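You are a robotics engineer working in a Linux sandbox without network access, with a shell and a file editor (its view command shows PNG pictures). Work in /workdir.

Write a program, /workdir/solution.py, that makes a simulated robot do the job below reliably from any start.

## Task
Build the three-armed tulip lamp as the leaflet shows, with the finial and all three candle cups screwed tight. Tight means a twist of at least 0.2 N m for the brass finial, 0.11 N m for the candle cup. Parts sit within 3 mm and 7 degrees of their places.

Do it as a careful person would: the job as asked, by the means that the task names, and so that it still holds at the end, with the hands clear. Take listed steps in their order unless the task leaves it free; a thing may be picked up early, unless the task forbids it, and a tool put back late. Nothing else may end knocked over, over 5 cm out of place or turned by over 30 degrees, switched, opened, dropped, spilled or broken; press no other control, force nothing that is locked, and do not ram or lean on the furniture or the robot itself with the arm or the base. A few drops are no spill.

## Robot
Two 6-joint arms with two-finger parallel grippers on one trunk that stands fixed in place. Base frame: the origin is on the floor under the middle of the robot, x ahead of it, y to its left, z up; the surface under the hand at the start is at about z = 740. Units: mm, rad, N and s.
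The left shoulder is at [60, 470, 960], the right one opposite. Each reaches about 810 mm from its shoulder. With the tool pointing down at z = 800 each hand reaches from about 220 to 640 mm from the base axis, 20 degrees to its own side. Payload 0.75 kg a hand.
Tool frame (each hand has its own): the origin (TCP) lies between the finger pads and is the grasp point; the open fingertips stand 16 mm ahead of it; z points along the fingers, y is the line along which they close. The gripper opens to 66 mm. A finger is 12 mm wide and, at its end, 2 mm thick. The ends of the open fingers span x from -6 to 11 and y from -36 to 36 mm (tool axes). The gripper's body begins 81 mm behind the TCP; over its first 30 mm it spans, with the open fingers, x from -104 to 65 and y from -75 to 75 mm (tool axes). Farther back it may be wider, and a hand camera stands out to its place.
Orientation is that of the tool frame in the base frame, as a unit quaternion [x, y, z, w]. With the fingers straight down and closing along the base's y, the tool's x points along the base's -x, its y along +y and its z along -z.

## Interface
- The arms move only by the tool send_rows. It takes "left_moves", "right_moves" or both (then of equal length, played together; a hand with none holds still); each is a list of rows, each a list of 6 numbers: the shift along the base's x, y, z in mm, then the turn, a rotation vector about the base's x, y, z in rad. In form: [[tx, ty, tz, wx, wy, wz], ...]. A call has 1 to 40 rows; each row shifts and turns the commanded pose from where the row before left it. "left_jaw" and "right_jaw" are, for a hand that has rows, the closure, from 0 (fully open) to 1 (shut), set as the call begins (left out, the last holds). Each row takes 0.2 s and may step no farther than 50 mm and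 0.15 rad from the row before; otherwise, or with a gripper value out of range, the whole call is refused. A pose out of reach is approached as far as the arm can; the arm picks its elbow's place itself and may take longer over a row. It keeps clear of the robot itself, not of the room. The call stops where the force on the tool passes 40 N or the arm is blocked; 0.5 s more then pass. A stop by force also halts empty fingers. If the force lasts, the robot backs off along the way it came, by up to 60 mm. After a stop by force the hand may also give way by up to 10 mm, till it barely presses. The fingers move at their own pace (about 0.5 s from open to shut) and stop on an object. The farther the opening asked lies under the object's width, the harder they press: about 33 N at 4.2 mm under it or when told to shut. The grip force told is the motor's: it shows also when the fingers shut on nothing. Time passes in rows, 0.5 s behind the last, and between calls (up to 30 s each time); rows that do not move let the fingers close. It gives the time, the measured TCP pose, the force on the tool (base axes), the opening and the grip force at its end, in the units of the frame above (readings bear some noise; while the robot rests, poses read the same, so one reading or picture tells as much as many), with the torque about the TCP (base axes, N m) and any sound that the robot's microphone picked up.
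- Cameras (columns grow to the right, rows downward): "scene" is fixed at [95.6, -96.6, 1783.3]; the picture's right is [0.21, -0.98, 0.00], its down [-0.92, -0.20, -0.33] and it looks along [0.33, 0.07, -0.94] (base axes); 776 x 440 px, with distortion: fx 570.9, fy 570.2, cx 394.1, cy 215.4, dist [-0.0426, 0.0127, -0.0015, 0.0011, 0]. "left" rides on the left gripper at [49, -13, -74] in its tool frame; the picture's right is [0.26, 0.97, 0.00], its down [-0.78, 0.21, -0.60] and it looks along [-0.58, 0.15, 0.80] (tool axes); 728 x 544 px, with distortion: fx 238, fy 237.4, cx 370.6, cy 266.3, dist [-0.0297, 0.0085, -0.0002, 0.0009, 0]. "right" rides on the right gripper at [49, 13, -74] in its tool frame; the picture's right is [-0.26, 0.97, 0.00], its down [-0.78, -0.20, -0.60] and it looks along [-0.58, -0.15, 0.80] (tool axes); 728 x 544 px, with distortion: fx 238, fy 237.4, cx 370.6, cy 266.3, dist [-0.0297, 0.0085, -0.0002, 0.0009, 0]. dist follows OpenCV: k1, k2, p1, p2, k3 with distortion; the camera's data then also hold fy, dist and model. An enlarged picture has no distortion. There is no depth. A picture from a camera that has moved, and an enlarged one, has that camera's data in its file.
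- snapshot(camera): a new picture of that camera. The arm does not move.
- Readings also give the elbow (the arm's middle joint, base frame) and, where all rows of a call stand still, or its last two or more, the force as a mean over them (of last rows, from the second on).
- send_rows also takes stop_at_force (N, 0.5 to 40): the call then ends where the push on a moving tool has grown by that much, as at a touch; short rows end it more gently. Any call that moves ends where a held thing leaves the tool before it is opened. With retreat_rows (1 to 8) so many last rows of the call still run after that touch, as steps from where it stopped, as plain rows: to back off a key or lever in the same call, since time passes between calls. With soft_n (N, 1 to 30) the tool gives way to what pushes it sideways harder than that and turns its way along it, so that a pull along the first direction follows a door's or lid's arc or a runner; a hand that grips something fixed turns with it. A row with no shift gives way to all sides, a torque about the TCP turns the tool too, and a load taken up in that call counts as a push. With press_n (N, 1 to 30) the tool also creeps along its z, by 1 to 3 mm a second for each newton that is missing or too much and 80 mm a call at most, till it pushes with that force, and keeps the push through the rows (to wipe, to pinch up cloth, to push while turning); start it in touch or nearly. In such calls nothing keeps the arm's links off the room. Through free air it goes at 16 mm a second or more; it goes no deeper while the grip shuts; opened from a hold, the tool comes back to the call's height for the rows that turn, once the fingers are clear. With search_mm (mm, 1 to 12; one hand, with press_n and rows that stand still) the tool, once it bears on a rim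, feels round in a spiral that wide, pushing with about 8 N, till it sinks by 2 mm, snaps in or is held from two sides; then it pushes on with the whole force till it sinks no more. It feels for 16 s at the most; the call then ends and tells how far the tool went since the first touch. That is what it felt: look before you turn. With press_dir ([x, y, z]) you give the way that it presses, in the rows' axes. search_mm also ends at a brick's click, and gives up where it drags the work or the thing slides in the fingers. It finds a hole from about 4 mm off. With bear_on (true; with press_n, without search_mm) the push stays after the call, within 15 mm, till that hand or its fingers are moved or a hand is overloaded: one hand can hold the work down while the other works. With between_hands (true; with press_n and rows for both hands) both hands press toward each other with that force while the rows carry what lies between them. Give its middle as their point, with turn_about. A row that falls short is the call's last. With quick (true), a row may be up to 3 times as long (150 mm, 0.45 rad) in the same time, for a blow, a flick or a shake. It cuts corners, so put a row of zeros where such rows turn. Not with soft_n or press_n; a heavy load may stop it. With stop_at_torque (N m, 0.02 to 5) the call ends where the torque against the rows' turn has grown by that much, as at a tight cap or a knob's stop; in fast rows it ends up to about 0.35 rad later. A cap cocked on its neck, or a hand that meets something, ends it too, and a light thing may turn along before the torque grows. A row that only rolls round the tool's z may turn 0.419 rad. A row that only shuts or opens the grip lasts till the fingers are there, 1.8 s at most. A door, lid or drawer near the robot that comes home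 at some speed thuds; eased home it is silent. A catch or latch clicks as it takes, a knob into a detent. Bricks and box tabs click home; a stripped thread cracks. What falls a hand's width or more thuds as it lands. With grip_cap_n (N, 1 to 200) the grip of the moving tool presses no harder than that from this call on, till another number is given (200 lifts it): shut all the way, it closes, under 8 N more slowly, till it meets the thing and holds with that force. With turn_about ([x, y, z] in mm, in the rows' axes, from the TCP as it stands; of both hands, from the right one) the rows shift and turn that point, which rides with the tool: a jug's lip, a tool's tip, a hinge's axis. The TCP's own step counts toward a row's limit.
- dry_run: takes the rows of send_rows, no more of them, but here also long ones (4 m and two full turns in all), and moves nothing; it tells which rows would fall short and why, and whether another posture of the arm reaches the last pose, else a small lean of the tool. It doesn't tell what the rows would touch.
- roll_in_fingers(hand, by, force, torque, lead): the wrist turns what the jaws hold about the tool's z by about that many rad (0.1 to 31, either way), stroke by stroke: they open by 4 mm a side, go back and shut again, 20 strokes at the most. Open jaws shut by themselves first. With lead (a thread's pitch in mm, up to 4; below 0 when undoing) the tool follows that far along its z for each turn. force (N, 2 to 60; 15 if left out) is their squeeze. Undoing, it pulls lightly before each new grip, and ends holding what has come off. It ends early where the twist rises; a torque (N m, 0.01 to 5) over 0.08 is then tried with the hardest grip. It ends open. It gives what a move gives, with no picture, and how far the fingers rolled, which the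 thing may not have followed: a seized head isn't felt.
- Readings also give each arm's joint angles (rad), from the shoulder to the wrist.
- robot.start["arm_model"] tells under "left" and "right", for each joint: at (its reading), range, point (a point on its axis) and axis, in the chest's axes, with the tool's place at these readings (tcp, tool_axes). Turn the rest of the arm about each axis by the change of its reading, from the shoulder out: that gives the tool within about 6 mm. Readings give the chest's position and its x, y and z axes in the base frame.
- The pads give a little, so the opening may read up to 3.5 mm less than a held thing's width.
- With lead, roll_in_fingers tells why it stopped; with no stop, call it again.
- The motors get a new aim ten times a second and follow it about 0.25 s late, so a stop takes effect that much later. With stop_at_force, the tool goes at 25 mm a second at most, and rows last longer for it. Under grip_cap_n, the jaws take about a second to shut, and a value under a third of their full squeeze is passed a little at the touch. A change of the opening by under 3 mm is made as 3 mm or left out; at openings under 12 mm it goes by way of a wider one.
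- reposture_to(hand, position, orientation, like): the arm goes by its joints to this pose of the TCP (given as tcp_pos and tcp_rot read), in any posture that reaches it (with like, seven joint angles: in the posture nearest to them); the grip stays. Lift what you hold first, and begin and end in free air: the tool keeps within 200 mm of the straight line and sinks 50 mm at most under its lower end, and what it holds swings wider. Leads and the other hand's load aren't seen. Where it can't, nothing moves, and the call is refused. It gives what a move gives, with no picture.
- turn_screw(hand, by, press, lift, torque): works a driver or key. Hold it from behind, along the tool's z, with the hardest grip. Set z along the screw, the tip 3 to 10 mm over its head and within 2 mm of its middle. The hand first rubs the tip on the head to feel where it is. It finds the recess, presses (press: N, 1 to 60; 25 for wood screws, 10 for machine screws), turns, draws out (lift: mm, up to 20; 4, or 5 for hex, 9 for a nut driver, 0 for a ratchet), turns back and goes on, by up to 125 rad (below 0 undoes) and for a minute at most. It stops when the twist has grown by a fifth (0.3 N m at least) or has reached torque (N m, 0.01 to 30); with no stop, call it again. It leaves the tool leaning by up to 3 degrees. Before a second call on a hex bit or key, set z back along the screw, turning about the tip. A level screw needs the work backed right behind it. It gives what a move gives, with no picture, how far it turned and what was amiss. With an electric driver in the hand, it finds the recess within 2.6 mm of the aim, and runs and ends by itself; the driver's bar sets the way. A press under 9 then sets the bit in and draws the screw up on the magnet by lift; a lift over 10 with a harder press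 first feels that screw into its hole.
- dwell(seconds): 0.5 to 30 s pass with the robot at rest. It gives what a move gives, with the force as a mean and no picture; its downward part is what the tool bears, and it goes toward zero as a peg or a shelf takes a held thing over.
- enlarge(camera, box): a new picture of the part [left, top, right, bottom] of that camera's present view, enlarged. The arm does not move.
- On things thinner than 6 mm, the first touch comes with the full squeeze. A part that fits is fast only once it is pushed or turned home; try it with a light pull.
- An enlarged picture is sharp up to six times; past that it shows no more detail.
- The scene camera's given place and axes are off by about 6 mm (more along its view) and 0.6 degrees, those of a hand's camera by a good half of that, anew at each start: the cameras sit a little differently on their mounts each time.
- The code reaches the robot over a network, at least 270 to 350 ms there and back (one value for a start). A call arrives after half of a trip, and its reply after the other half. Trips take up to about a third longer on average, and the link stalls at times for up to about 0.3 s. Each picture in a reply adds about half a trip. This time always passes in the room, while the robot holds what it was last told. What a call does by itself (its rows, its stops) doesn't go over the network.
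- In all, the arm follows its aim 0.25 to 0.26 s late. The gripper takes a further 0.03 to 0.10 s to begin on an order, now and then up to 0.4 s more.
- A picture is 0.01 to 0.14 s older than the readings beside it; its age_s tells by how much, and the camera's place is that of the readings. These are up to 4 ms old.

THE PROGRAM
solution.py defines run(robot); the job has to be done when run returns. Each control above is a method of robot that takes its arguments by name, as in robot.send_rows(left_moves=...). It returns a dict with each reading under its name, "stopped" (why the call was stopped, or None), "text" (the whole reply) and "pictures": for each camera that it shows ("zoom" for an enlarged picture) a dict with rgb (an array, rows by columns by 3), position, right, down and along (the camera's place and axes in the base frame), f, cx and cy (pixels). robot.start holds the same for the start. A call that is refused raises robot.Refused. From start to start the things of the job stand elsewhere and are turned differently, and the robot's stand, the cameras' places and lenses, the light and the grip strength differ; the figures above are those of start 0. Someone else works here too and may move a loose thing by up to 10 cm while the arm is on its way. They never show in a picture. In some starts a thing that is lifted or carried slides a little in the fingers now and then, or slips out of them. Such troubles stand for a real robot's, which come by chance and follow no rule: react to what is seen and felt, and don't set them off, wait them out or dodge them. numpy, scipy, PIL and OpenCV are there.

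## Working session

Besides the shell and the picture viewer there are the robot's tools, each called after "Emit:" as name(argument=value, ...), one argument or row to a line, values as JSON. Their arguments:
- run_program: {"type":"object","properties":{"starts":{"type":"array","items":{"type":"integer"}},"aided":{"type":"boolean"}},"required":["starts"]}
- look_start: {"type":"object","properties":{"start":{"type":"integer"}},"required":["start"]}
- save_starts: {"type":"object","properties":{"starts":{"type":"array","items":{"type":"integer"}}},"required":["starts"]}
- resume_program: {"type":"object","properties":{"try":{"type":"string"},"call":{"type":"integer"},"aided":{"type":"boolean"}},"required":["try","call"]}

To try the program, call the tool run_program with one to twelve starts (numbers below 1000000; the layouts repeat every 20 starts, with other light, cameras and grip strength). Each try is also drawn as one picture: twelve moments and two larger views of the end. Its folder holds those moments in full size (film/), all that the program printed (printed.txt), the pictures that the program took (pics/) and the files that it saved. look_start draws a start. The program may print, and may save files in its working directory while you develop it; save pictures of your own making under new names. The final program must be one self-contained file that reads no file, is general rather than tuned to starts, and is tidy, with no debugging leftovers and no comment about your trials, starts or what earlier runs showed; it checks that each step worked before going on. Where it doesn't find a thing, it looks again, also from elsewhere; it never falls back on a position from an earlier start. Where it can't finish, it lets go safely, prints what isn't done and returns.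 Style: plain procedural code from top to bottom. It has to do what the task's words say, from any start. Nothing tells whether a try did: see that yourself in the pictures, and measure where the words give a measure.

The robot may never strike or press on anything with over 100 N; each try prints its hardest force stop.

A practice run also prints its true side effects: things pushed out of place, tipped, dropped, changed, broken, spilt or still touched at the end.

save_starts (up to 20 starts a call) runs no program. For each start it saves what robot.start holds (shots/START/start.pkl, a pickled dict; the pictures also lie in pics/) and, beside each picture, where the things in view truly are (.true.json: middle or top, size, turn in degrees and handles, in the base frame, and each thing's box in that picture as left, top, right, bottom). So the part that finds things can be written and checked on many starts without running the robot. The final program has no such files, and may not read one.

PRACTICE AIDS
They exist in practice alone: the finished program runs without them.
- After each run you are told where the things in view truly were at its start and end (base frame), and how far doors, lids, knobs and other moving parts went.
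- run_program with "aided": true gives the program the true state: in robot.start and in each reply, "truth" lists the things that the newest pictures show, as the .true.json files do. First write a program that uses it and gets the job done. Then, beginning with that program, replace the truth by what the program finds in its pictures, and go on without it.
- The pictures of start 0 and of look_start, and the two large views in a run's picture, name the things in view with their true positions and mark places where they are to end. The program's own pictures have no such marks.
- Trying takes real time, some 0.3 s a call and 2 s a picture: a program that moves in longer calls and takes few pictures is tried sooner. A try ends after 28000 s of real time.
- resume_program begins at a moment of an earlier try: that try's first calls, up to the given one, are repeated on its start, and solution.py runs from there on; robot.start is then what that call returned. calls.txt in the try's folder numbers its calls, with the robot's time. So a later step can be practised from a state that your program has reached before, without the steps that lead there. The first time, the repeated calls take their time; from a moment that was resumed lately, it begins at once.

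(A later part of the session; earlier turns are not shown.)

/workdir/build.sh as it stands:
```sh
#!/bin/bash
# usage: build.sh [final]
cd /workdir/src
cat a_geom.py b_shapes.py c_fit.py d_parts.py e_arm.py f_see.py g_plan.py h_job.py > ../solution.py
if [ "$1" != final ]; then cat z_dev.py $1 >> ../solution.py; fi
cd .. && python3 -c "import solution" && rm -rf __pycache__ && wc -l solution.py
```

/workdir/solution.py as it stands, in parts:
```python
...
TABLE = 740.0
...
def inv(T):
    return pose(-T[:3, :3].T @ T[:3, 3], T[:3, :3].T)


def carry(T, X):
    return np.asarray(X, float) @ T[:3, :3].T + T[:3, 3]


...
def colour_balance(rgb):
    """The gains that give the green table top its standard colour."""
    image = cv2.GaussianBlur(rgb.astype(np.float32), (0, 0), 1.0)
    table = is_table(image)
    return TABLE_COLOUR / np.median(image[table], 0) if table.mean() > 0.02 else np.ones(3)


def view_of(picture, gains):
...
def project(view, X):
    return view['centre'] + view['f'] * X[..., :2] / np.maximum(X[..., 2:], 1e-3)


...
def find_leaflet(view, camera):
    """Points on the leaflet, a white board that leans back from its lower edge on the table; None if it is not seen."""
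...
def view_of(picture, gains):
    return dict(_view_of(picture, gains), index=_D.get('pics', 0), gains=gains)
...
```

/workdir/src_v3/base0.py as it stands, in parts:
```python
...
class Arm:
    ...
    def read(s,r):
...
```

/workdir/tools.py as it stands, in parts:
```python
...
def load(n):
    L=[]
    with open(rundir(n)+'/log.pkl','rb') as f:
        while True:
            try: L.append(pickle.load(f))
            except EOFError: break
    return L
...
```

```bash
cd /workdir && cat src/d_parts.py src/z_dev.py && sed -n 308,324p src/h_job.py
```

```text
# ---------------------------------------------------------------- the lamp's parts and the gripper

def corners(lo, hi):
    return np.array([(x, y, z) for x in (lo[0], hi[0]) for y in (lo[1], hi[1]) for z in (lo[2], hi[2])], float)


def foot_shape():
    body = lathe([(0, 0), (68, 0), (68, 4), (66, 7), (48, 12.6), (15, 25.5), (9.2, 36), (15, 45.5), (9, 53.7), (14, 58.5),
                  (14, 60), (4, 60), (4, 119), (3.88, 119.5), (3.88, 130), (3.05, 130.5), (3.05, 132), (0, 132)],
                 rings=(1, 10, 16), gap=1.5)
    return joined((body, pose()), (shape([ring(65, 7.2, 2), ring(66.3, 7.2, 2)]), pose()))


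def bead_shape():
    half = [(4.5, 1.5), (6, 0), (12, 0), (14.5, 3), (17, 6), (18.4, 9), (18.95, 12)]
    return lathe(half + [(19, 14)] + [(r, 28 - z) for r, z in half[::-1]] + half[:1], rings=(0, 1, 2, 12, 13, 14))


def hub_shape():
    lo, hi = (13.7, -6.75, 0), (34.4, 6.75, 20)
    socket = joined((block(lo, hi, 0.45), pose()), (hull(corners((9, -5, 0), (13.7, 5, 19.5))), pose()),
                    (shape(rectangle((16.7, -3.3), (31.4, 3.3), 20, 0.8) + rectangle(lo, hi, 19.7, 1.2)), pose()))
    body = lathe([(4.4, 0), (11, 0), (11, 32), (4.4, 32), (4.4, 0)], rings=(1, 2, 3))
    return joined((body, pose()), *[(socket, upright(0, 0, 0, deg(a))) for a in (0, 120, 240)])


def arm_shape():
    """The origin lies where the tenon meets the head; x points to the stud."""
    knots = np.array([(0.1, 10.7), (1.8, 14), (6.5, 22.5), (13, 25.3), (24.8, 21.4), (30.2, 10), (33, -1), (38.4, -9.8),
                      (51, -13), (67.7, -9.7), (70.9, 1), (70.8, 13)])
    length = np.r_[0, np.cumsum(np.linalg.norm(np.diff(knots, axis=0), axis=1))]
    curve = tube(CubicSpline(length, knots)(np.arange(0, length[-1], 1.2)), 4.7)
    collar = lathe([(0, 14.2), (6, 14.2), (9, 17), (9, 21), (2.9, 21), (2.9, 31.8), (1.95, 33), (0, 33)], rings=(2, 3, 6))
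    return joined((block((-6.2, -2, -19), (6.2, 2, 0), 1.2), pose()), (block((-9.8, -5.4, 0), (9.8, 5.4, 11.7), 2.6), pose()),
                  (curve, pose()), (collar, pose((71, 0, 0))))


def shade_pieces():
    wall = [(0, 0), (17.5, 0), (17.5, 20), (19.8, 27), (24.3, 35), (27.4, 43), (27.5, 52), (25.8, 62), (24.8, 72), (25, 82), (26.6, 91)]
    glass = dict(lathe(wall, rings=(1,), gap=1.6), solids=lathe(wall + [(29.5, 99), (0, 99)])['solids'])
    return [(glass, 'glass'), (shape([ring(28.7, 99.2), ring(27.75, 49.6, 3), ring(27.35, 55.5, 3)]), 'gilt')]


def grips(point, pad, width, cost=0.0, per_tilt=5.0, facings=(0,), tilts=(0, 10, -10, 20, -20, 30, 40), cants=(0,)):
    """Ways to hold a part by a point, where it is that wide, with the point pad of the tool.
    Each gives the tool's pose in the part's frame and how unwelcome it is."""
    ways = []
    for facing, tilt, cant in product(deg(facings), deg(tilts), deg(cants)):
        R = pointing_down(facing, tilt) @ turn((cant, 0, 0))
        ways.append(dict(pose=pose(point - R @ pad, R), pad=np.array(pad, float), width=width,
                         cost=cost + per_tilt * abs(tilt) + 10 * abs(cant) + 0.5 * abs(facing)))
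    return ways


def slanted(point, pad, width, facings=(0,)):
    """Grips from the side, for a part that has fallen over."""
    tilts = np.array([35, 40, 45, 50, 55, 60, 65, 75, 90, 105, 120, 125, 130, 135, 140, 145])
    return grips(point, pad, width, 25, 0, facings, np.r_[tilts, -tilts])


def part(pieces, count, side, ways, squeeze, entry, falls=(), push=5.0, period=0.0, thread=0.0, tight=0.0):
    """entry is the height over its seat at which a part first meets the lamp, and thread that at which its thread
    catches. falls are the turns in degrees by which it may fall over, push is how far the soft arm may be led past it
    to press it in, period the angle after which it looks the same (0 if it is round), and tight the twist it needs."""
    cloud = np.vstack([np.vstack([s['pairs'][:, :3], s['edges'][:, :3]]) for s, _ in pieces])
    cloud = cloud[np.isfinite(cloud).all(1)]
    cloud = cloud[np.unique(np.rint(cloud / 4), axis=0, return_index=True)[1]]
    middle = (cloud.min(0) + cloud.max(0)) / 2 * ((1, 0, 1) if period > np.pi else (0, 0, 1))
    return dict(items=[(s, material, pose()) for s, material in pieces], material=pieces[0][1], cloud=cloud, middle=middle,
                radius=np.linalg.norm((cloud - middle)[:, :2], axis=1).max(), count=count, side=side,
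                grips=sorted(ways, key=lambda way: way['cost']), squeeze=squeeze, entry=entry,
                falls=[turn(deg(fall)) for fall in falls], push=push, period=period, thread=thread, tight=tight)


def leans(*angles):
    return [(0, -angle, 0) for angle in angles]


FINIAL = dict(lathe([(0, 0), (9, 0), (9, 13), (6, 17), (11.9, 22.3), (11.9, 33.5), (2.05, 48), (0, 48)], rings=(1, 2, 6)), rough=0.4)
PAN = lathe([(3.4, 0), (16, 0), (27, 4), (27, 12), (24, 12), (24, 5.6), (13, 3), (3.4, 3), (3.4, 0)], rings=(1, 2, 3, 4, 5, 7))
CUP = lathe([(0, 0), (11, 0), (8.5, 9), (19, 13), (19, 16), (14, 16), (14, 36), (13, 38), (11.9, 38), (10.7, 37), (10.7, 16), (0, 16)],
            rings=(1, 3, 4, 5, 7, 8))
CANDLE = lathe([(0, 0), (8.5, 0), (10, 2), (10, 67.8), (8, 70), (0.7, 70), (0.7, 77.5), (0, 77.5)], rings=(3, 4))
GRIPS = {
    'foot': grips((0, 0, 74), (3, 0, 8), 8),
    'bead': grips((0, 0, 14), (3, 0, 8), 38) + slanted((0, 0, 14), (3.5, 0, 10), 38),
    'hub': grips((26, 0, 12), (3.5, 0, 7), 13.5, facings=(0, 180)) + slanted((27, 0, 12), (3.5, 0, 9), 13.5, (0, 180)),
    'finial': grips((0, 0, 28), (0, 0, 7), 24, per_tilt=15) + slanted((0, 0, 28), (3.5, 0, 10), 24),
    'arm': grips((3, 0, 7), (3.5, 0, 11.5), 10.5, facings=(0, 180))
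    + grips((8, 0, 21), (3.5, 0, 11), 9.4, 14, facings=(0, 180), cants=(0, 10, -10, 20, -20))
    + slanted((31.5, 0, 4), (3.5, 0, 12.5), 9.4, (90, -90)),
    'pan': grips((0, 0, 8.5), (3.5, 0, 11), 54) + slanted((0, 0, 6), (3.5, 0, 13), 54),
    'cup': grips((0, 0, 30), (0, 0, 7), 28, per_tilt=15) + slanted((0, 0, 30), (3.5, 0, 10), 28) + slanted((0, 0, 14.5), (3.5, 0, 9), 38),
    'candle': grips((0, 0, 50), (3, 0, 5), 20) + slanted((0, 0, 42), (3.5, 0, 11), 20),
    'shade': grips((0, 0, 99), (3, 0, 0), 57) + slanted((0, 0, 47), (3, 0, 6), 55),
}
PARTS = {
    'foot': part([(foot_shape(), 'brass')], 1, 'right', GRIPS['foot'], 200, 0),
    'bead': part([(bead_shape(), 'turquoise')], 1, 'right', GRIPS['bead'], 25, 72, leans(90)),
    'hub': part([(hub_shape(), 'brass')], 1, 'right', GRIPS['hub'], 200, 44, leans(90, 135, 180), push=10, period=deg(120)),
    'finial': part([(FINIAL, 'brass')], 1, 'right', GRIPS['finial'], 25, 12, leans(86), thread=7, tight=0.2),
    'arm': part([(arm_shape(), 'brass')], 3, 'left', GRIPS['arm'], 200, 19, [(83, 0, 0), (-83, 0, 0)], push=18, period=deg(360)),
    'pan': part([(PAN, 'copper')], 3, 'left', GRIPS['pan'], 20, 12, leans(80, 180)),
    'cup': part([(CUP, 'brass')], 3, 'right', GRIPS['cup'], 25, 9, leans(58, 104, 180), thread=3, tight=0.11),
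    'candle': part([(CANDLE, 'wax')], 3, 'left', GRIPS['candle'], 15, 22, leans(90), push=8),
    'shade': part(shade_pieces(), 3, 'right', GRIPS['shade'], 15, 77, leans(89, 180)),
}
# The wooden racks, in the frame of a part that stands in them, and that frame's height.
RACKS = {'arm': (776.0, [corners((-11, -8, -26), (11, 8, -0.5)), corners((-15, -28, -36), (15, 28, -26))]),
         'candle': (745.0, [corners((-17, -17, -5), (17, 17, 17))])}
GRIPPER_BODY = [corners((-35, -75, -130), (35, 75, -81)), corners((-104, -32, -140), (65, 32, -81)),
                corners((35, -28, -95), (66, 28, -66)), corners((-40, -40, -230), (40, 40, -130))]


def finger_corners(width):
    """For each finger the corners of its tip, its waist and its root."""
    tip = [(-1.4, -0.1, 16), (8.85, -0.1, 16), (8.85, 0.8, 16), (-1.4, 0.8, 16)]
    waist = [(-15.5, 3.67, -25), (17, 3.67, -25), (17, 18.5, -25), (-15.5, 18.5, -25)]
    root = [(x, y, z) for x, z in ((-23, -52), (26, -52), (-16, -72), (20, -72)) for y in (6, 28)]
    return [[(np.array(P) + (0, width / 2, 0)) * (1, side, 1) for P in (tip, waist, root)] for side in (1, -1)]


def finger_items(width, T=np.eye(4)):
    items = []
    for tip, waist, root in finger_corners(width):
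        edges = [line(tip[0], waist[0]), line(tip[2], waist[2]), line(tip[0], tip[1], 0.5)]
        items.append((shape(edges, solids=hull(np.r_[tip, waist])['solids'] + hull(np.r_[waist, root])['solids']), 'black', T))
    return items


def gripper_hulls(*widths):
    """The convex pieces of the gripper, as it opens from one width to the other: corners and face planes."""
    fingers = np.concatenate([[np.r_[tip, waist] for tip, waist, _ in finger_corners(width)] for width in widths], 1)
    roots = np.concatenate([[np.r_[waist, root] for _, waist, root in finger_corners(width)] for width in widths], 1)
    return [(P, np.unique(ConvexHull(P).equations.round(4), axis=0)) for P in (*GRIPPER_BODY, *fingers, *roots)]


# ================================================================ development only
import pickle as _pk, time as _tm, os as _os, traceback as _tb
_D = dict(n=0, t=0.0, shots=0, log=None, sheet=[])
def _p(*a):
    if _D['log'] is None: _D['log'] = open('dev.txt', 'w')
    print('[%d %.0fs]' % (_D['n'], _D['t']), *a, file=_D['log'], flush=True)
def _f(v, n=1): return '(' + ' '.join('%.*f' % (n, x) for x in np.ravel(v)) + ')'
def _s(v): return _f(v[:3], 2) + _f(np.array(v[3:]) * 1000, 0)
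def _truth(truth):
    known = _D.setdefault('truth', [])
    for t in truth:
        same = [k for k in known if k['name'] == t['name'] and not k.get('used')]
        k = min(same, key=lambda k: np.linalg.norm(np.subtract(k['centre'], t['centre'])), default=None)
        if k is None or np.linalg.norm(np.subtract(k['centre'], t['centre'])) > 2.5 or abs(k['tilt'] - t['tilt']) > 2 or ('foot' in t['name'] and abs(k['yaw'] - t['yaw']) > 1.5):
            if k is not None or _D['n'] > 60: _p('      TRUTH', t['name'], _f(t['centre'], 0), 'yaw', t['yaw'], 'tilt', t['tilt'])
            if k is not None and ('foot' in t['name'] or np.linalg.norm(np.subtract(k['centre'], t['centre'])) < 40): known.remove(k)
            known.append(dict(t))
class _Log:
    def __init__(s, robot):
        s._r = robot; s.start = robot.start; s.Refused = robot.Refused; s.f = open('log.pkl', 'wb')
    def __getattr__(s, name):
        fn = getattr(s._r, name)
        def call(**kw):
            _D['n'] += 1
            r = fn(**kw); _D['t'] = r.get('t', _D['t'])
            if name in ('snapshot', 'enlarge'): _D['pics'] = _D.get('pics', 0) + 1
            _pk.dump((_D['n'], name, kw, {k: v for k, v in r.items() if k != 'pictures'}), s.f); s.f.flush()
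            if r.get('truth'): _truth(r['truth'])
            odd = [k for k in r if ' ' in k and 'allow a turn' not in k and 'joint' not in k and 'chest' not in k and 'mean force' not in k and 'stops so far' not in k]
            if name == 'dry_run': _p('   dry', r['text'][:10], r['text'][25:100])
            elif r.get('stopped') and 'torque grew' not in r['stopped']: _p('REPLY', r['stopped'][:75])
            elif odd and name != 'enlarge' and not r.get('stopped'): _p('REPLY', str({k[:20]: r[k] for k in odd})[:130])
            return r
        return call
def _overlay(view, items, T, others, label):
    im = np.clip(view['image'][..., ::-1], 0, 255).astype(np.uint8)
    d = drawn(view, items, T, others)
    _D['shots'] += 1
    if not d: return
    uv = np.vstack([project(view, carry(T, X)) for _, X, _, _ in d])
    lo = np.maximum(uv.min(0) - 20, 0).astype(int); hi = np.minimum(uv.max(0) + 20, view['size']).astype(int)
    k = 400 / (hi - lo).max(); im = cv2.resize(im[lo[1]:hi[1], lo[0]:hi[0]], None, fx=k, fy=k, interpolation=cv2.INTER_CUBIC)
    for m, X, N, outer in d:
        uv = project(view, carry(T, X)); o, s = edges_across(view, m, uv, unit((N @ T[:3, :3].T)[:, :2]), outer, 3)
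        for p, g in zip(uv, (s * np.exp(-0.5 * (o / 1.2) ** 2)).max(1)):
            cv2.circle(im, tuple(int(x) for x in np.rint(((p - lo + 0.5) * k - 0.5) * 16)), 15, (255, 0, 0) if g > 0.2 else (0, 0, 255), -1, cv2.LINE_AA, 4)
    out = np.zeros((400, 400, 3), np.uint8); im = im[::-1, ::-1][:400, :400]; out[:im.shape[0], :im.shape[1]] = im
    cv2.putText(out, label, (2, 13), 0, 0.45, (0, 255, 255), 1)
    _os.makedirs('fits', exist_ok=True)
    cv2.imwrite('fits/%04d_%s.jpg' % (_D['shots'], '_'.join(label.split()[:2])), out)
_view_of = view_of
def view_of(picture, gains):
    return dict(_view_of(picture, gains), index=_D.get('pics', 0), gains=gains)
_scenery = scenery
def scenery(world, hand, tool=None, without=None):
    _D['scene'] = (dict(things=[t if t is not without else dict(t, state='rack') for t in world['things'] if t is not without or t['state'] == 'loose' and in_rack(t)]),
                   dict(hand, robot=None, held=None if hand['held'] is without else hand['held']))
    return _scenery(world, hand, tool, without)
_best_fit = best_fit
def best_fit(view, items, middle, expected, doubt, others):
    r = _best_fit(view, items, middle, expected, doubt, others)
    kind = next((k for k in PARTS if PARTS[k]['items'] is items), '?')
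    import sys
    who = sys._getframe(1).f_code.co_name
    if who == 'match': who = sys._getframe(2).f_code.co_name
    if who.startswith('observe'): who = sys._getframe(3).f_code.co_name
    label = '%d %s %s z%.1f sh%.2f n%d su%.1f' % (_D['n'], kind, who, view['f'] / 238, r['share'], r['count'], r['surprise'])
    _p('   fit#%d' % (_D['shots'] + 1), label, _s(r['step']))
    _overlay(view, items, r['pose'], others, label)
    if 'ff' not in _D: _D['ff'] = open('fits.pkl', 'wb')
    _pk.dump(dict(no=_D['shots'], label=label, kind=kind, who=who, index=view['index'], gains=view['gains'], expected=expected, doubt=doubt, scene=_D['scene'], result=r), _D['ff']); _D['ff'].flush()
    return r
_follow = follow
def follow(hand, path, free=True, rest=1):
    _follow(hand, path, free, rest)
    T = tool_pose(hand, path[-1])
    _p('  move', hand['side'][0], len(path), 'free' if free else 'touch', _f(T[:3, 3]), 'miss', _s(step_between(tool_pose(hand), T)), 'F', _f(hand.get('force', [0]), 0))
_take_reading = take_reading
def take_reading(hand, reply):
    _take_reading(hand, reply); hand['force'] = reply[hand['side'] + '_ft_force']
def report(world):
    for hand in world['hands'].values():
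        _p(hand['side'], 'error', _f(hand['error'][:6] * 1000, 0), _f(hand['error'][6:9]), _s(hand['error'][9:]), 'friction', _f(hand['friction'], 2), 'mount', _s(difference(hand['told_mount'], hand['mount'])))
    for t in world['things']:
        _p(t['kind'], t['state'], _f(middle_of(t)), 'z %.1f yaw %.0f lean %.1f' % (t['pose'][2, 3], np.degrees(yaw_of(t['pose'])), np.degrees(lean_of(t['pose']))))
    print('missing', {k: missing(world, k) for k in PARTS if missing(world, k)}, 't', _D['t'], 'calls', _D['n'], 'cpu', round(_tm.process_time()))
def _save(world, tag):
    w = dict(world, hands={s: dict(h, robot=None) for s, h in world['hands'].items()})
    _pk.dump(w, open('state_%04d_%s.pkl' % (_D['n'], tag), 'wb'))
def _wrap(name, after=None, before=None):
    fn = globals()[name]
    def w(*a, **k):
        b = before(*a, **k) if before else None
        r = fn(*a, **k)
        if after: after(r, b, *a, **k)
        return r
    globals()[name] = w
class Trouble(Exception):
    def __init__(s, text): super().__init__(text); _p('TROUBLE', text)
_wrap('lower', lambda r, b, *a: _D.update(reached=r))
_wrap('press_in', lambda r, b, world, hand, branch, T: _p('REACHED', hand['held']['kind'], branch, '%.1f' % _D['reached'], r, _s(difference(seat_of(world, hand['held']['kind'], branch), tool_pose(hand) @ hand['held']['pose']))))
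_wrap('roll', lambda r, b, hand, *a, **k: _D.setdefault('felt', []).append(hand['twist'] - 0.035) or _D.update(rolled=hand['q'][5] - b), lambda hand, *a, **k: hand['q'][5])
_wrap('tighten', lambda r, b, hand, *a: _p('TIGHTEN', r, _f(_D['felt'][:-1], 2), 'turned %.3f' % (hand['q'][5] - b)), lambda hand, *a: _D.update(felt=[]) or hand['q'][5])
_wrap('stroke', lambda r, b, world, hand, thing, slowly: _p('STROKE', thing['kind'], r, '%.2f' % _D['rolled'], 'twist %.2f' % hand['twist'], _f(off_seat(world, thing['kind'], thing['branch'], thing['pose']))))
_wrap('inspect', lambda r, b, world, hand, thing, *a: _p('BUILT', thing['kind'], thing['branch'], r, thing.get('sound'), _s(difference(seat_of(world, thing['kind'], thing['branch']), thing['pose']))))
_wrap('leave_on_lamp', lambda r, b, world, hand, branch: _save(world, 'in_%s%d' % (r['kind'], branch)))
_wrap('mount', lambda r, b, world, kind, branch: _save(world, 'done_%s%d' % (kind, branch)))
_wrap('lift', lambda r, b, world, hand: _save(world, 'lifted_%s' % hand['held']['kind']))
_wrap('place_foot', lambda r, b, world: _save(world, 'done_foot'))
_wrap('take_stock', lambda r, b, world: (_save(world, 'survey'), report(world), _p('SITE', _f(world['site'], 2))))
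_wrap('recover', None, lambda world, n: _save(world, 'recover%d' % n))
_wrap('withdraw', lambda r, b, world: report(world))
_wrap('choose_grip', lambda r, b, world, hand, thing, *a: _p('GRIP', hand['side'], thing['kind'], _f(middle_of(thing), 0), 'lean %.0f' % np.degrees(lean_of(thing['pose'])), r and ('cost %.1f tool lean %.0f' % (r['cost'], 180 - np.degrees(lean_of(thing['pose'] @ r['pose'])))), 'cpu %.1f' % (_tm.process_time() - b)), lambda *a: _tm.process_time())
_wrap('shift_lamp', None, lambda world, shift, angle: _p('SHIFT', _f(shift), '%.0f' % np.degrees(angle)))
_wrap('put_down', lambda r, b, *a: _p('PUT', r['kind'], _f(middle_of(r), 0), 'lean %.0f' % np.degrees(lean_of(r['pose']))))
_wrap('confirm', lambda t, b, world, *a: t and world['site'] and _p('FOUND', t['kind'], _f(middle_of(t), 0), 'lean %.0f' % np.degrees(lean_of(t['pose'])), 'axis', _f(t['pose'][:3, 2], 2)))
def _resumed(world): build(world); withdraw(world)
_run = run
def run(robot):
    try:
        if robot.start['t'] > 1:
            import base64
            _D['n'], world = _pk.loads(base64.b64decode(_RESUME)); r = _Log(robot)
            for h in world['hands'].values(): h['robot'] = r
            _resumed(world)
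        else:
            _run(_Log(robot))
    except Exception:
        _p(_tb.format_exc()); print(_tb.format_exc()[-700:])


def look_at_lamp(world, hand, marks, fresh=None, least=0.3):
    """Takes a close look at these parts of the lamp, which may have been nudged as a whole, and at a fresh part,
    which may not sit where it should. Tells whether any of the marks is seen, and whether the fresh part is."""
    points = np.vstack([cloud_of(thing) for thing in marks + [fresh] * bool(fresh)])
    view = photograph(world, hand, points[points[:, 2] > min(points[:, 2].max() - 75, marks[0]['pose'][2, 3] + 60)])
    seen, axis = False, built(world, 'foot')['pose'][:3, 3]
    for thing in marks:
        if seen:
            observe(world, hand, view, thing)
        else:
            seen = observe_moved(world, hand, view, thing, things_of(world, 'built'), (2.5, 2.5, 0, 0, 0, 0.04), axis)
    if fresh is None:
        return seen, False
    return seen, observe_moved(world, hand, view, fresh, with_riders(world, fresh), (0.7, 0.7, 4, 0.05, 0.05, 0.02), fresh['pose'][:3, 3], least)
```

```bash
cd /workdir && cat src/c_fit.py && cat ed.py && cat mkres.py && cat ev.sh ctx.sh && ls runs | tail -20
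```

```text
# ---------------------------------------------------------------- fitting shapes to pictures
# A view is an undistorted, colour-balanced picture with its lens. An item is (shape, material, pose).
# Poses in this section are in the camera's frame.

def chroma(image):
    image = image + 6
    return np.log(image[..., 0] / image[..., 1]), np.log(image[..., 2] / image[..., 1])


def is_table(image):
    red, blue = chroma(image)
    return (red < -0.08) & (red > -0.45) & (blue < 0) & (blue > -0.35) & (image[..., 1] > 64)


def colour_balance(rgb):
    """The gains that give the green table top its standard colour."""
    image = cv2.GaussianBlur(rgb.astype(np.float32), (0, 0), 1.0)
    table = is_table(image)
    return TABLE_COLOUR / np.median(image[table], 0) if table.mean() > 0.02 else np.ones(3)


def view_of(picture, gains):
    rgb = picture['rgb']
    f, cx, cy = picture['f'], picture['cx'], picture['cy']
    if 'dist' in picture:
        lens = np.array([[f, 0, cx], [0, picture['fy'], cy], [0, 0, 1]])
        plain = np.array([[f, 0, cx], [0, f, cy], [0, 0, 1]])
        rgb = cv2.undistort(rgb, lens, np.array(picture['dist'], float), None, plain)
    axes = Rotation.from_matrix(np.array([picture['right'], picture['down'], picture['along']]).T).as_matrix()
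    return dict(image=cv2.GaussianBlur((rgb * gains).astype(np.float32), (0, 0), 0.8), f=f, centre=np.array([cx, cy]),
                size=np.array(rgb.shape[1::-1]), told=pose(picture['position'], axes))


def likeness(view, material):
    """How much each pixel looks like the material, from 0 to 1."""
    def above(x, width):
        return np.clip(0.5 + x / (2 * width), 0, 1)

    if material not in view:
        red, blue = chroma(view['image'])
        light = view['image'].max(-1)
        if material == 'brass':
            like = np.maximum(above(-blue - 0.42, 0.15) * above(-blue - 0.9 * red - 0.05, 0.12),
                              above(light - 235, 15) * above(red + 0.03, 0.03) * above(-blue - 0.06, 0.04))
        elif material == 'copper':
            like = above(red - 0.08, 0.1) * above(-blue - 0.15, 0.08) * above(blue + 1.2 * red + 0.5, 0.15)
        elif material == 'glass':
            like = above(red + 0.02, 0.1) * above(red - 0.2 + above(light - 50, 10) * above(150 - light, 30) * 0.25, 0.08)
        elif material == 'gilt':
            like = cv2.GaussianBlur(view['image'][..., 1] - 1.1 * view['image'][..., 2], (0, 0), 1.3) / 40
        elif material == 'turquoise':
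            like = above(-red - 0.42, 0.12) * above(blue + 0.14, 0.06)
        elif material == 'wax':
            like = above(red + 0.11, 0.05) * above(0.14 - red, 0.05) * above(blue + 0.3, 0.08) * above(light - 85, 20)
            like = np.maximum(like, 0.35 * above(red + 0.2, 0.04) * above(0.1 - red, 0.05) * above(95 - light, 15))
        else:
            like = above(red + 0.12, 0.05) * above(0.25 - abs(blue), 0.1) * above(85 - light, 15)
        view[material] = like.astype(np.float32)
    return view[material]


def project(view, X):
    return view['centre'] + view['f'] * X[..., :2] / np.maximum(X[..., 2:], 1e-3)


def ray(view, uv):
    uv = np.asarray(uv, float)
    return np.concatenate([(uv - view['centre']) / view['f'], np.ones(uv.shape[:-1] + (1,))], -1)


def in_picture(view, uv, margin=4):
    return ((uv > margin) & (uv < view['size'] - 1 - margin)).all(-1)


def sample(image, at):
    at = at.astype(np.float32)
    return cv2.remap(image, at[..., 0], at[..., 1], cv2.INTER_LINEAR, borderMode=cv2.BORDER_REPLICATE)


def solids_of(items, T=np.eye(4)):
    return [(T @ at @ S, *rest) for model, _, at in items for S, *rest in model['solids']]


def drawn(view, items, T, others=()):
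    """The outline of items that stand in the frame T: for each item its material and its points,
    the directions across them and where it ends. Others are items that may hide them."""
    out = []
    for model, material, at in items:
        back = inv(T @ at)
        X, N, outer = outline(model, back[:3, 3], solids_of(others, back))
        X, N = carry(at, X), N @ at[:3, :3].T
        C = carry(T, X)
        keep = np.flatnonzero(in_picture(view, project(view, C)))
        if len(keep):
            spaced = np.rint(C[keep, :2] / C[keep, 2:] * np.median(C[keep, 2]) / 0.6)
            keep = keep[np.unique(spaced, axis=0, return_index=True)[1]]
            out.append((material, X[keep], N[keep], outer[keep] | (material == 'gilt')))
    return out


def edges_across(view, material, uv, across, outer, reach):
    """The edges (for gilt, the thin lines) on a short line across each pixel:
    their offsets and how well they suit (0 to 1)."""
    k = np.arange(-reach - 3, reach + 4)
    lines = [uv[:, None] + side * across[:, None, ::-1] * [1, -1] + k[:, None] * across[:, None] for side in (-2, 0, 2)]
    colour = sum(sample(view['image'], at) for at in lines) / 3
    like = sum(sample(likeness(view, material), at) for at in lines) / 3
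    height = like[:, 2:-2] if material == 'gilt' else np.linalg.norm(colour[:, 3:-1] - colour[:, 1:-3], axis=-1) / 2
    left, mid, right = height[:, :-2], height[:, 1:-1], height[:, 2:]
    peak = (mid > left) & (mid >= right)
    offset = k[3:-3] + np.where(peak, (right - left) / np.maximum(2 * (2 * mid - left - right), 1e-6), 0)
    if material == 'gilt':
        contrast, suit = np.maximum(mid - (like[:, :-6] + like[:, 6:]) / 2 - 0.015, 0) / 0.04, 1.0
    else:
        contrast = np.maximum(mid - 0.7, 0) / (1.0 + 0.025 * colour[:, 3:-3].mean(-1))
        inside, outside = np.maximum(like[:, :-6], like[:, 1:-5]), like[:, 6:]
        suit = np.where(outer[:, None], (0.05 + 0.95 * inside) * (1 - 0.65 * outside), 0.35 * (inside + outside))
    return offset, peak * suit * contrast ** 2 / (1 + contrast ** 2)


def slide(view, items, T, others, reach, count=1):
    """The poses, shifted across the view by up to reach pixels, at which the outline encloses
    its colour best, each after its score (1 at the most)."""
    reach, points = int(reach), []
    score = np.zeros((2 * reach + 1, 2 * reach + 1), np.float32)
    for material, X, N, outer in drawn(view, items[:1], T, others):
        C, across = carry(T, X[outer]), unit((N[outer] @ T[:3, :3].T)[:, :2])
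        like = np.pad(cv2.GaussianBlur(likeness(view, material), (0, 0), 1.5), reach + 4, mode='edge')
        for side, weight in ((-3, 1.0), (3, -0.6)):
            for u, v in np.rint(project(view, C) + side * across).astype(int) + 4:
                score += weight * like[v:v + 2 * reach + 1, u:u + 2 * reach + 1]
        points += list(C)
    if len(points) < 10:
        return []
    peaks = np.argwhere((score == ndimage.maximum_filter(score, 11)) & (score > 0.15 * len(points)))
    peaks = peaks[np.argsort(-score[tuple(peaks.T)])[:count]]
    middle = np.mean(points, 0)
    at = project(view, middle)
    return [(score[tuple(p)] / len(points), pose((ray(view, at + p[::-1] - reach) - ray(view, at)) * middle[2]) @ T)
            for p in peaks]


def refine(view, items, T, others, expected, doubt, blur):
    """Draws the outline of items onto the edges in the view by moving their frame T, which is held
    to the expected pose by the covariance doubt (mm and rad in its own axes). Gives the pose, the
    share of the outline that lies on edges, and what the picture alone tells about the pose."""
    hold = np.linalg.inv(doubt)
    result = dict(pose=T, share=0.0, count=0, information=np.zeros((6, 6)))
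    finest = max(1.0, items[0][0].get('rough', 0.2) * view['f'] / max(np.linalg.norm(T[:3, 3]), 60))
    for sigma in np.maximum(blur, 0.9 * finest):
        rows = []
        for material, X, N, outer in drawn(view, items, T, others):
            C, across = carry(T, X), unit((N @ T[:3, :3].T)[:, :2])
            g = (np.c_[across, -(across * C[:, :2]).sum(1) / C[:, 2]] * view['f'] / C[:, 2:]) @ T[:3, :3]
            rows.append((np.c_[g, np.cross(X, g)], outer,
                         *edges_across(view, material, project(view, C), across, outer, int(2.5 * sigma + 1))))
        if not rows:
            break
        J, outer, offset, strength = (np.concatenate(v) for v in zip(*rows))
        trust = np.where(outer, 1.0, np.clip(2.0 / sigma, 0, 1) ** 2) / (2.0 * sigma) ** 2
        step, off = np.zeros(6), difference(expected, T)
        for _ in range(4):
            miss = offset - (J @ step)[:, None]
            w = strength * np.exp(-0.5 * (miss / sigma) ** 2)
            total = w.sum(1)
            weighted = J.T * (trust * total / (total + 0.2))
            step = np.linalg.solve(weighted @ J + hold, weighted @ ((w * offset).sum(1) / (total + 1e-9)) - hold @ off)
        T = nudged(T, step)
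        met = (strength * np.exp(-0.5 * (miss / (1.2 * finest)) ** 2)).max(1)
        result = dict(pose=T, share=met.sum() / np.where(outer, 1, 0.7).sum(), count=len(J), information=weighted @ J)
    return result


def best_fit(view, items, middle, expected, doubt, others):
    """Fits items near their expected pose, searching as widely as the doubt about it calls for."""
    at = carry(expected, middle)
    G = (expected[:3, :3] @ lever(np.zeros(3), middle)[:3])[:2] * view['f'] / max(at[2], 30)
    pixels = np.sqrt(np.linalg.eigvalsh(G @ doubt @ G.T)[-1])
    spread, axes = np.linalg.eigh(doubt[3:, 3:])
    turned, spread = doubt[:, 3:] @ axes[:, -1] / spread[-1], np.sqrt(spread[-1])
    amounts = np.linspace(-2.4, 2.4, 2 * max(2, round(10 * spread)) + 1) * spread if spread > 0.09 else [0.0]
    results = []
    for amount in sorted(np.round(amounts, 4), key=abs):
        guess = nudged(expected, amount * turned)
        starts = [] if amount else [(guess, np.clip(1.5 * pixels, 2.5, 9))]
        if pixels > 4:
            starts += [(T, 5) for _, T in slide(view, items, guess, others, min(3 * pixels, 150), 1 if amount else 2)]
        for T, blur in starts:
            result = refine(view, items, T, others, expected, doubt, np.r_[np.geomspace(blur, 0.9, int(3 + blur / 2)), 0.9])
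            result['step'] = difference(expected, result['pose'])
            result['surprise'] = np.sqrt(result['step'] @ np.linalg.solve(doubt, result['step']))
            results.append(result)
        if not 0.12 * (spread < 0.35) <= max(result['share'] for result in results) < 0.65:
            break
    return max(results, key=lambda result: result['share'] - 0.015 * result['surprise'])
import re
def sub(fn,a,b):
    s=open('/workdir/src/'+fn).read(); assert s.count(a)==1,(fn,a,s.count(a)); open('/workdir/src/'+fn,'w').write(s.replace(a,b))
def func(fn,name,text):
    """replace top-level function `name` by text"""
    s=open('/workdir/src/'+fn).read()
    m=re.search(r'^def '+name+r'\(.*?(?=\n\n\n|\n*\Z)',s,re.S|re.M); assert m,(fn,name)
    new=s[:m.start()]+text.strip('\n')+s[m.end():]
    open('/workdir/src/'+fn,'w').write(new.replace('\n\n\n\n\n\n','\n\n\n'))
# usage: mkres.py RUN START TAG [extra.py]  -> builds solution.py with the state embedded; prints the call number
import sys,glob,pickle,base64,os
from tools import rundir
d=rundir((int(sys.argv[1]),int(sys.argv[2])))
f=sorted(glob.glob(d+'/state_*%s*.pkl'%sys.argv[3]))[-1]
n=int(os.path.basename(f).split('_')[1])
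open('src/resume_state.py','w').write('\n_RESUME = %r\n'%base64.b64encode(pickle.dumps((n,pickle.load(open(f,'rb'))))).decode()+(open('src/'+sys.argv[4]).read() if len(sys.argv)>4 else ''))
os.system('./build.sh resume_state.py')
print(f,n); os.system('grep -n "" %s/calls.txt | sed -n "%d,%dp" | cut -c1-120'%(d,n-1,n+2))
#!/bin/bash
# ev.sh RUN START A B [name]: events, with repeats folded and only the last of a series of TRUTH lines
W=${W:-110} ./ctx.sh $1 $2 $3 $4 "DROP|RESULT|TROUBLE|FOUND|PUT|GRIP|REPLY|SHIFT|SITE|REACHED|TRUTH.*(${5:-zzz})" | awk '
/TRUTH/ {t=$0; next}
/GRIP.*None/ {n++; g=$0; next}
{ if (t!="") print t; t=""; if (n) print g " x" n; n=0; print }
END { if (t!="") print t; if (n) print g " x" n }'
#!/bin/sh
# ctx.sh RUN START A B [pattern]
awk -F'[][ ]' -v a=$3 -v b=$4 '$2>=a && $2<=b' runs/$(printf %03d $1)_start$2/dev.txt | grep -E "${5:-.}" | sed 's/  */ /g; s/^\[\([0-9]*\) [0-9]*s\]/\1/' | cut -c1-${W:-125}
021_start10
021_start11
021_start12
021_start2
021_start4
021_start5
021_start6
021_start7
021_start8
022_start1
022_start12
022_start2
022_start4
022_start8
022_start9
023_start9
024_start9
025_start1
025_start4
025_start8
```

```bash
cd /workdir && cat > t_leaf.py <<'EOF'
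import pickle, json, glob, numpy as np
exec(open('solution.py').read().split('# ================================================================ development only')[0])
for s in range(20):
    st = pickle.load(open(f'shots/{s}/start.pkl','rb'))
    pic = st['pictures']['scene']
    view = view_of(pic, colour_balance(pic['rgb']))
    P = find_leaflet(view, view['told'])
    tj = json.load(open(glob.glob(f'shots/{s}/pics/*scene*.true.json')[0]))
    items = tj if isinstance(tj, list) else tj.get('things', tj)
    if s == 0: print([t['name'] for t in items])
    cs = np.array([t['centre'] for t in items if 'candle' in t['name'] and 'cup' not in t['name']])
    if P is None: print(s, None); continue
    low = P[P[:,2] < TABLE+1]
    print(s, low[0,:2].round(), low[-1,:2].round(), [round(np.linalg.norm(low[:,:2]-c[:2],axis=1).min()) for c in cs], cs[:,:2].mean(0).round() if len(cs) else None)
EOF
./build.sh && python3 t_leaf.py
```

```text
2217 solution.py
['lamp foot', 'turquoise bead', 'lamp hub', 'lamp arm', 'drip pan', 'short candle', 'tulip shade', 'lamp arm', 'drip pan', 'short candle', 'tulip shade', 'lamp arm', 'drip pan', 'short candle', 'tulip shade', 'brass finial']
0 [ 630. -140.] [620. 404.] [93, 94, 95] [530. 180.]
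1 [ 635. -185.] [594. 284.] [72, 77, 82] [530. 130.]
2 [619. -26.] [547. 483.] [51, 60, 68] [530. 180.]
3 [485.  32.] [501. 504.] [12, 11, 9] [480. 180.]
4 [645. -70.] [661. 391.] [126, 124, 121] [530. 180.]
5 [ 557. -165.] [616. 315.] [70, 63, 56] [530. 130.]
6 [ 554. -199.] [633. 247.] [132, 121, 111] [480.  80.]
7 [ 642. -206.] [609. 261.] [84, 88, 92] [530. 130.]
8 [ 589. -114.] [580. 374.] [103, 104, 105] [480. 180.]
9 [ 599. -205.] [556. 280.] [80, 85, 90] [480. 180.]
10 None
11 [ 537. -228.] [555. 297.] [73, 71, 69] [480. 180.]
12 [ 626. -173.] [546. 331.] [80, 89, 98] [480. 180.]
13 [572. -58.] [648. 480.] [76, 68, 59] [530. 130.]
14 [635. -91.] [675. 368.] [129, 124, 119] [530. 130.]
15 [565.  46.] [581. 491.] [42, 40, 38] [530. 180.]
16 [663. -49.] [615. 411.] [102, 108, 115] [530. 180.]
17 [600.  42.] [607. 491.] [73, 72, 71] [530. 180.]
18 [ 612. -191.] [620. 271.] [90, 89, 88] [530. 180.]
19 [643. -87.] [552. 424.] [63, 73, 84] [530. 130.]
```

```bash
cd /workdir && cat > t_leaf2.py <<'EOF'
import pickle, json, glob, numpy as np, sys
exec(open('solution.py').read().split('# ================================================================ development only')[0])
ims=[]
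for s in map(int, sys.argv[1:]):
    st = pickle.load(open(f'shots/{s}/start.pkl','rb'))
    pic = st['pictures']['scene']
    view = view_of(pic, colour_balance(pic['rgb']))
    P = find_leaflet(view, view['told'])
    im = np.clip(view['image'][...,::-1],0,255).astype(np.uint8).copy()
    if P is not None:
        for u,v in project(view, carry(inv(view['told']), P[P[:,2]<TABLE+1])): cv2.circle(im,(int(u),int(v)),1,(0,0,255),-1)
    cv2.putText(im,str(s),(5,20),0,0.7,(0,255,255),2)
    ims.append(im)
cv2.imwrite('v/a.png', np.vstack([np.hstack(ims[i:i+2]) for i in range(0,len(ims),2)]))
EOF
python3 t_leaf2.py 3 15 2 10
```

```text
(no output)
```

View /workdir/v/a.png

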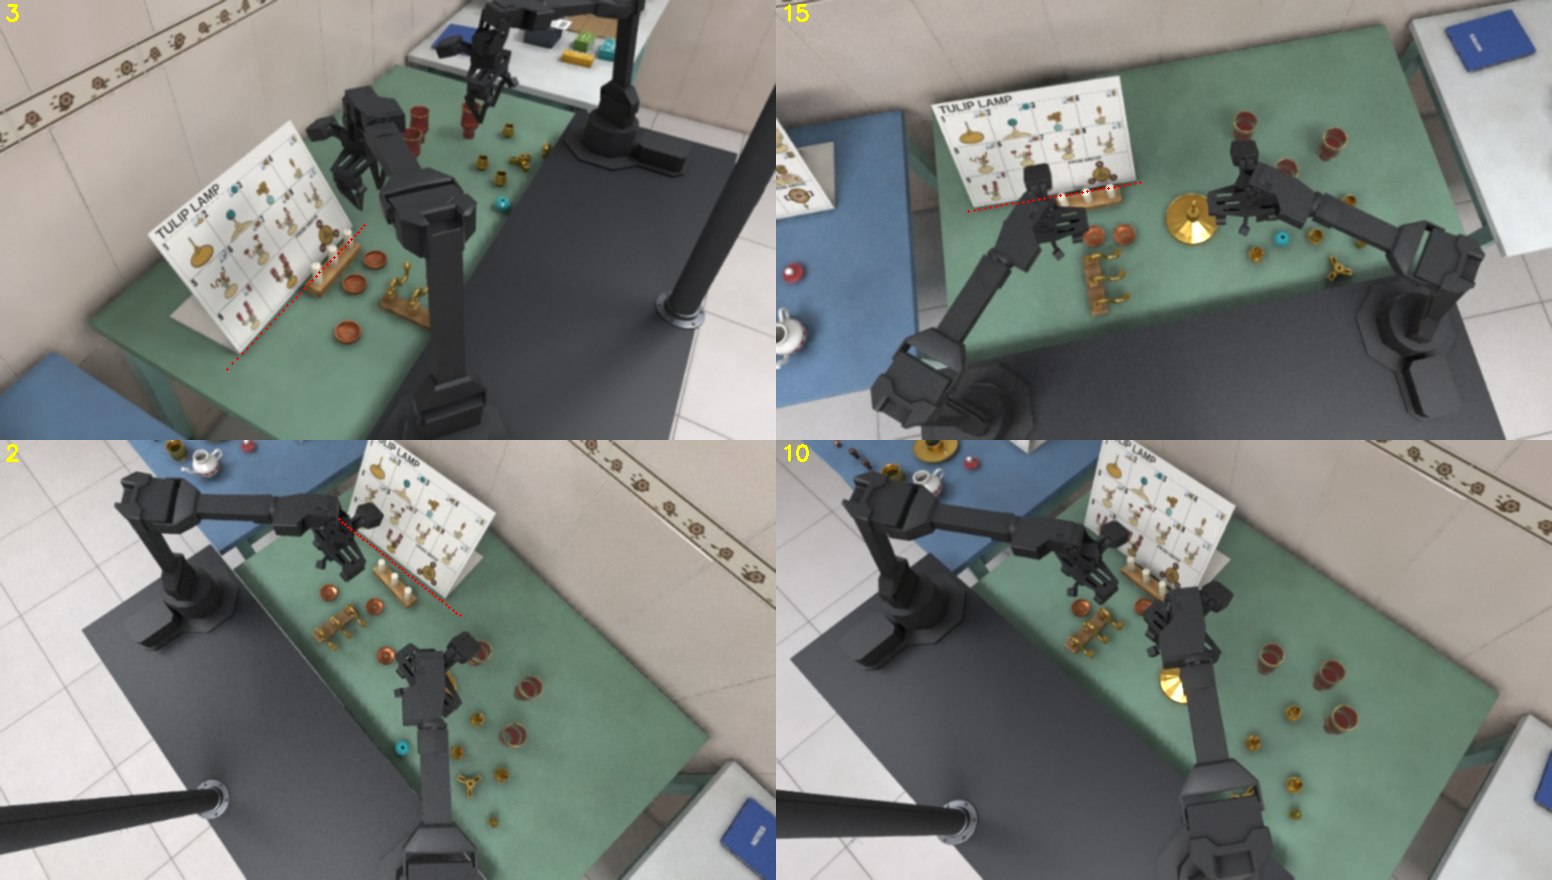

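```bash
cd /workdir && cat tools.py sf.py; ls runs/022_start1 runs/022_start1/pics | head -40
```

```text
import pickle,glob,numpy as np,cv2,json,os
from scipy.spatial.transform import Rotation as Rot
np.set_printoptions(suppress=True,linewidth=220,precision=3)
def rundir(n):
    return glob.glob('/workdir/runs/%03d_*'%n)[0]
def load(n):
    L=[]
    with open(rundir(n)+'/log.pkl','rb') as f:
        while True:
            try: L.append(pickle.load(f))
            except EOFError: break
    return L
def fk(m,q):
    R=np.eye(3);p=np.zeros(3)
    for i in range(7):
        a=np.array(m['axis'][i]);
        if not a.any(): continue
        a=a/np.linalg.norm(a)
        Ri=Rot.from_rotvec(a*(q[i]-m['at'][i])).as_matrix(); c=np.array(m['point'][i])
        p=p+R@(c-Ri@c); R=R@Ri
    return R@np.array(m['tcp'])+p+[0,0,960], R@np.array(m['tool_axes']).T
J6=[0,1,3,4,5,6]
class Kin:
    def __init__(s,m):
        s.at=np.array(m['at'])[J6]; s.pt=np.array(m['point'])[J6]+[0,0,960]; a=np.array(m['axis'])[J6]; s.ax=a/np.linalg.norm(a,axis=1)[:,None]
        s.tcp=np.array(m['tcp'])+[0,0,960]; s.R0=Rot.from_matrix(np.array(m['tool_axes']).T).as_matrix()
    def fk(s,q):
        R=np.eye(3);p=np.zeros(3);A=[];C=[]
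        for i in range(6):
            A.append(R@s.ax[i]);C.append(R@s.pt[i]+p)
            Ri=cv2.Rodrigues(s.ax[i]*(q[i]-s.at[i]))[0]
            p=p+R@(s.pt[i]-Ri@s.pt[i]);R=R@Ri
        P=R@s.tcp+p;A=np.array(A);C=np.array(C)
        return P,R@s.R0,np.vstack([np.cross(A,P-C).T,A.T])
    def ik(s,P,R,q):
        q=np.array(q,float)
        for it in range(30):
            p,r,J=s.fk(q)
            e=np.r_[P-p,Rot.from_matrix(R@r.T).as_rotvec()]
            dq=np.linalg.solve(J,e); q+=dq*min(1,0.3/max(1e-9,abs(dq).max()))
            if abs(dq).max()<1e-7: break
        return q
def plot(series,fn,w=1300,h=150):
    """series: list of panels; each panel a list of (x,y) or y arrays"""
    cols=[(200,0,0),(0,0,220),(0,150,0),(0,140,200),(160,0,160),(90,90,90)]
    out=[]
    for pn in series:
        im=np.full((h,w,3),255,np.uint8)
        pn=[(np.arange(len(s)),np.asarray(s,float)) if not isinstance(s,tuple) else (np.asarray(s[0],float),np.asarray(s[1],float)) for s in pn]
        xs=np.concatenate([s[0] for s in pn]);ys=np.concatenate([s[1] for s in pn])
        x0,x1,y0,y1=np.nanmin(xs),np.nanmax(xs),np.nanmin(ys),np.nanmax(ys)+1e-9
        X=lambda x:(60+(x-x0)/(x1-x0+1e-9)*(w-70)).astype(int);Y=lambda y:(h-12-(y-y0)/(y1-y0)*(h-24)).astype(int)
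        for v in np.linspace(y0,y1,5):
            yy=int(Y(np.array(v)));cv2.line(im,(60,yy),(w,yy),(220,220,220));cv2.putText(im,'%.3g'%v,(0,yy+4),0,0.4,(0,0,0))
        for v in np.linspace(x0,x1,11):
            xx=int(X(np.array(v)));cv2.line(im,(xx,0),(xx,h),(220,220,220));cv2.putText(im,'%.4g'%v,(xx-10,h-1),0,0.35,(0,0,0))
        for s,c in zip(pn,cols):
            ok=np.isfinite(s[1]);pts=np.c_[X(s[0][ok]),Y(s[1][ok])].astype(np.int32)
            cv2.polylines(im,[pts],False,c,1)
            for p in pts: cv2.circle(im,tuple(map(int,p)),1,c,-1)
        out.append(im)
    cv2.imwrite(fn,np.vstack(out))
def sheet(files,out,cols=2,scale=1.0,rot=False):
    ims=[cv2.imread(f) if isinstance(f,str) else f for f in files]
    if rot: ims=[np.ascontiguousarray(i[::-1,::-1]) for i in ims]
    if scale!=1: ims=[cv2.resize(i,None,fx=scale,fy=scale,interpolation=cv2.INTER_AREA if scale<1 else cv2.INTER_CUBIC) for i in ims]
    h=max(i.shape[0] for i in ims);w=max(i.shape[1] for i in ims)
    rows=(len(ims)+cols-1)//cols
    S=np.zeros((rows*h,cols*w,3),np.uint8)
    for k,(i,f) in enumerate(zip(ims,files)):
        i=i.copy()
        if isinstance(f,str): cv2.putText(i,os.path.basename(f)[:-4],(3,14),0,0.5,(0,255,255),1)
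        S[k//cols*h:k//cols*h+i.shape[0],k%cols*w:k%cols*w+i.shape[1]]=i
    cv2.imwrite(out,S)
def pics(n,pat='*'): return sorted(glob.glob(rundir(n)+'/pics/'+pat+'.png'))
def rundir(n):
    if isinstance(n,str): return '/workdir/runs/'+n
    if isinstance(n,tuple): return glob.glob('/workdir/runs/%03d_*start%d'%n)[0]
    return sorted(glob.glob('/workdir/runs/%03d_*'%n))[0]
# usage: sf.py RUN START no no ...   -> v/a.png
import sys,glob,cv2
from tools import sheet,rundir
d=rundir((int(sys.argv[1]),int(sys.argv[2]))) if sys.argv[2]!='-' else rundir(int(sys.argv[1]))
nos=[]
for a in sys.argv[3:]:
    if '-' in a: x,y=a.split('-');nos+=list(range(int(x),int(y)+1))
    else: nos.append(int(a))
fs=[glob.glob(d+'/fits/%04d_*'%n) for n in nos]
sheet([cv2.imread(f[0]) for f in fs if f],'v/a.png',4 if len(nos)<=8 else 5,1 if len(nos)<=8 else 0.85)
runs/022_start1:
calls.txt
dev.txt
film.png
fits
fits.pkl
log.pkl
printed.txt
solution.py
state_0078_survey.pkl
state_0110_done_foot.pkl
state_0133_lifted_bead.pkl
state_0164_in_bead0.pkl
state_0171_done_bead0.pkl
state_0196_lifted_hub.pkl
state_0218_in_hub0.pkl
state_0225_done_hub0.pkl
state_0251_lifted_finial.pkl
state_0270_in_finial0.pkl
state_0387_done_finial0.pkl
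state_0410_lifted_arm.pkl
state_0425_in_arm0.pkl
state_0432_done_arm0.pkl
state_0453_lifted_arm.pkl
state_0477_in_arm1.pkl
state_0483_done_arm1.pkl
state_0508_lifted_arm.pkl
state_0525_in_arm2.pkl
state_0532_done_arm2.pkl
state_0557_lifted_pan.pkl
state_0572_in_pan0.pkl
state_0579_done_pan0.pkl
state_0606_lifted_pan.pkl
state_0620_in_pan1.pkl
state_0626_done_pan1.pkl
state_0648_lifted_pan.pkl
state_0664_in_pan2.pkl
state_0671_done_pan2.pkl
state_0693_lifted_cup.pkl
state_0717_in_cup1.pklls: cannot access 'runs/022_start1/pics': No such file or directory
```

```bash
cd /workdir && ls -d runs/*/pics | tail -30; du -sh runs; df -h . | tail -1; ls runs/025_start1; cat build.sh; ls *.py *.sh
```

```text
runs/002_start1/pics
runs/023_start9/pics
runs/024_start9/pics
runs/025_start1/pics
runs/025_start4/pics
runs/025_start8/pics
1.7G	runs
/dev/vda        252G  3.2G   78G   4% /
calls.txt
dev.txt
film
film.png
fits
fits.pkl
log.pkl
pics
printed.txt
solution.py
state_0083_survey.pkl
state_0120_done_foot.pkl
state_0141_lifted_cup.pkl
state_0144_dropped_cup.pkl
state_0144_recover1.pkl
state_0185_lifted_cup.pkl
state_0232_lifted_cup.pkl
state_0278_lifted_candle.pkl
state_0281_dropped_candle.pkl
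state_0281_recover1.pkl
state_0362_recover2.pkl
state_0390_recover3.pkl
state_0513_lifted_pan.pkl
state_0516_dropped_pan.pkl
state_0516_recover1.pkl
state_0638_lifted_finial.pkl
state_0641_dropped_finial.pkl
state_0641_recover1.pkl
state_0766_lifted_finial.pkl
state_0809_lifted_hub.pkl
state_0812_dropped_hub.pkl
state_0812_recover1.pkl
state_0888_recover2.pkl
state_0898_recover3.pkl
state_0906_recover4.pkl
state_0938_lifted_bead.pkl
state_0940_dropped_bead.pkl
state_0940_recover1.pkl
state_0969_lifted_arm.pkl
state_0972_dropped_arm.pkl
state_0972_recover1.pkl
state_1016_lifted_arm.pkl
state_1039_recover2.pkl
state_1064_recover3.pkl
state_1089_recover4.pkl
state_1138_lifted_shade.pkl
state_1141_dropped_shade.pkl
state_1141_recover1.pkl
state_1173_lifted_shade.pkl
#!/bin/bash
# usage: build.sh [final]
cd /workdir/src
cat a_geom.py b_shapes.py c_fit.py d_parts.py e_arm.py f_see.py g_plan.py h_job.py > ../solution.py
if [ "$1" != final ]; then cat z_dev.py $1 >> ../solution.py; fi
cd .. && python3 -c "import solution" && rm -rf __pycache__ && wc -l solution.py
build.sh
ctx.sh
dev.py
e1.py
e2.py
ed.py
ev.sh
lag.py
mkres.py
models.py
reg.py
rp.py
s2.py
sf.py
show_layouts.py
solution.py
t1.py
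t10.py
t11.py
t12.py
t2.py
t20.py
t21.py
t22.py
t23.py
t24.py
t25.py
t26.py
t3.py
t4.py
t5.py
t6.py
t7.py
t8.py
t9.py
t_leaf.py
t_leaf2.py
tools.py
tq.py
wq.py
```

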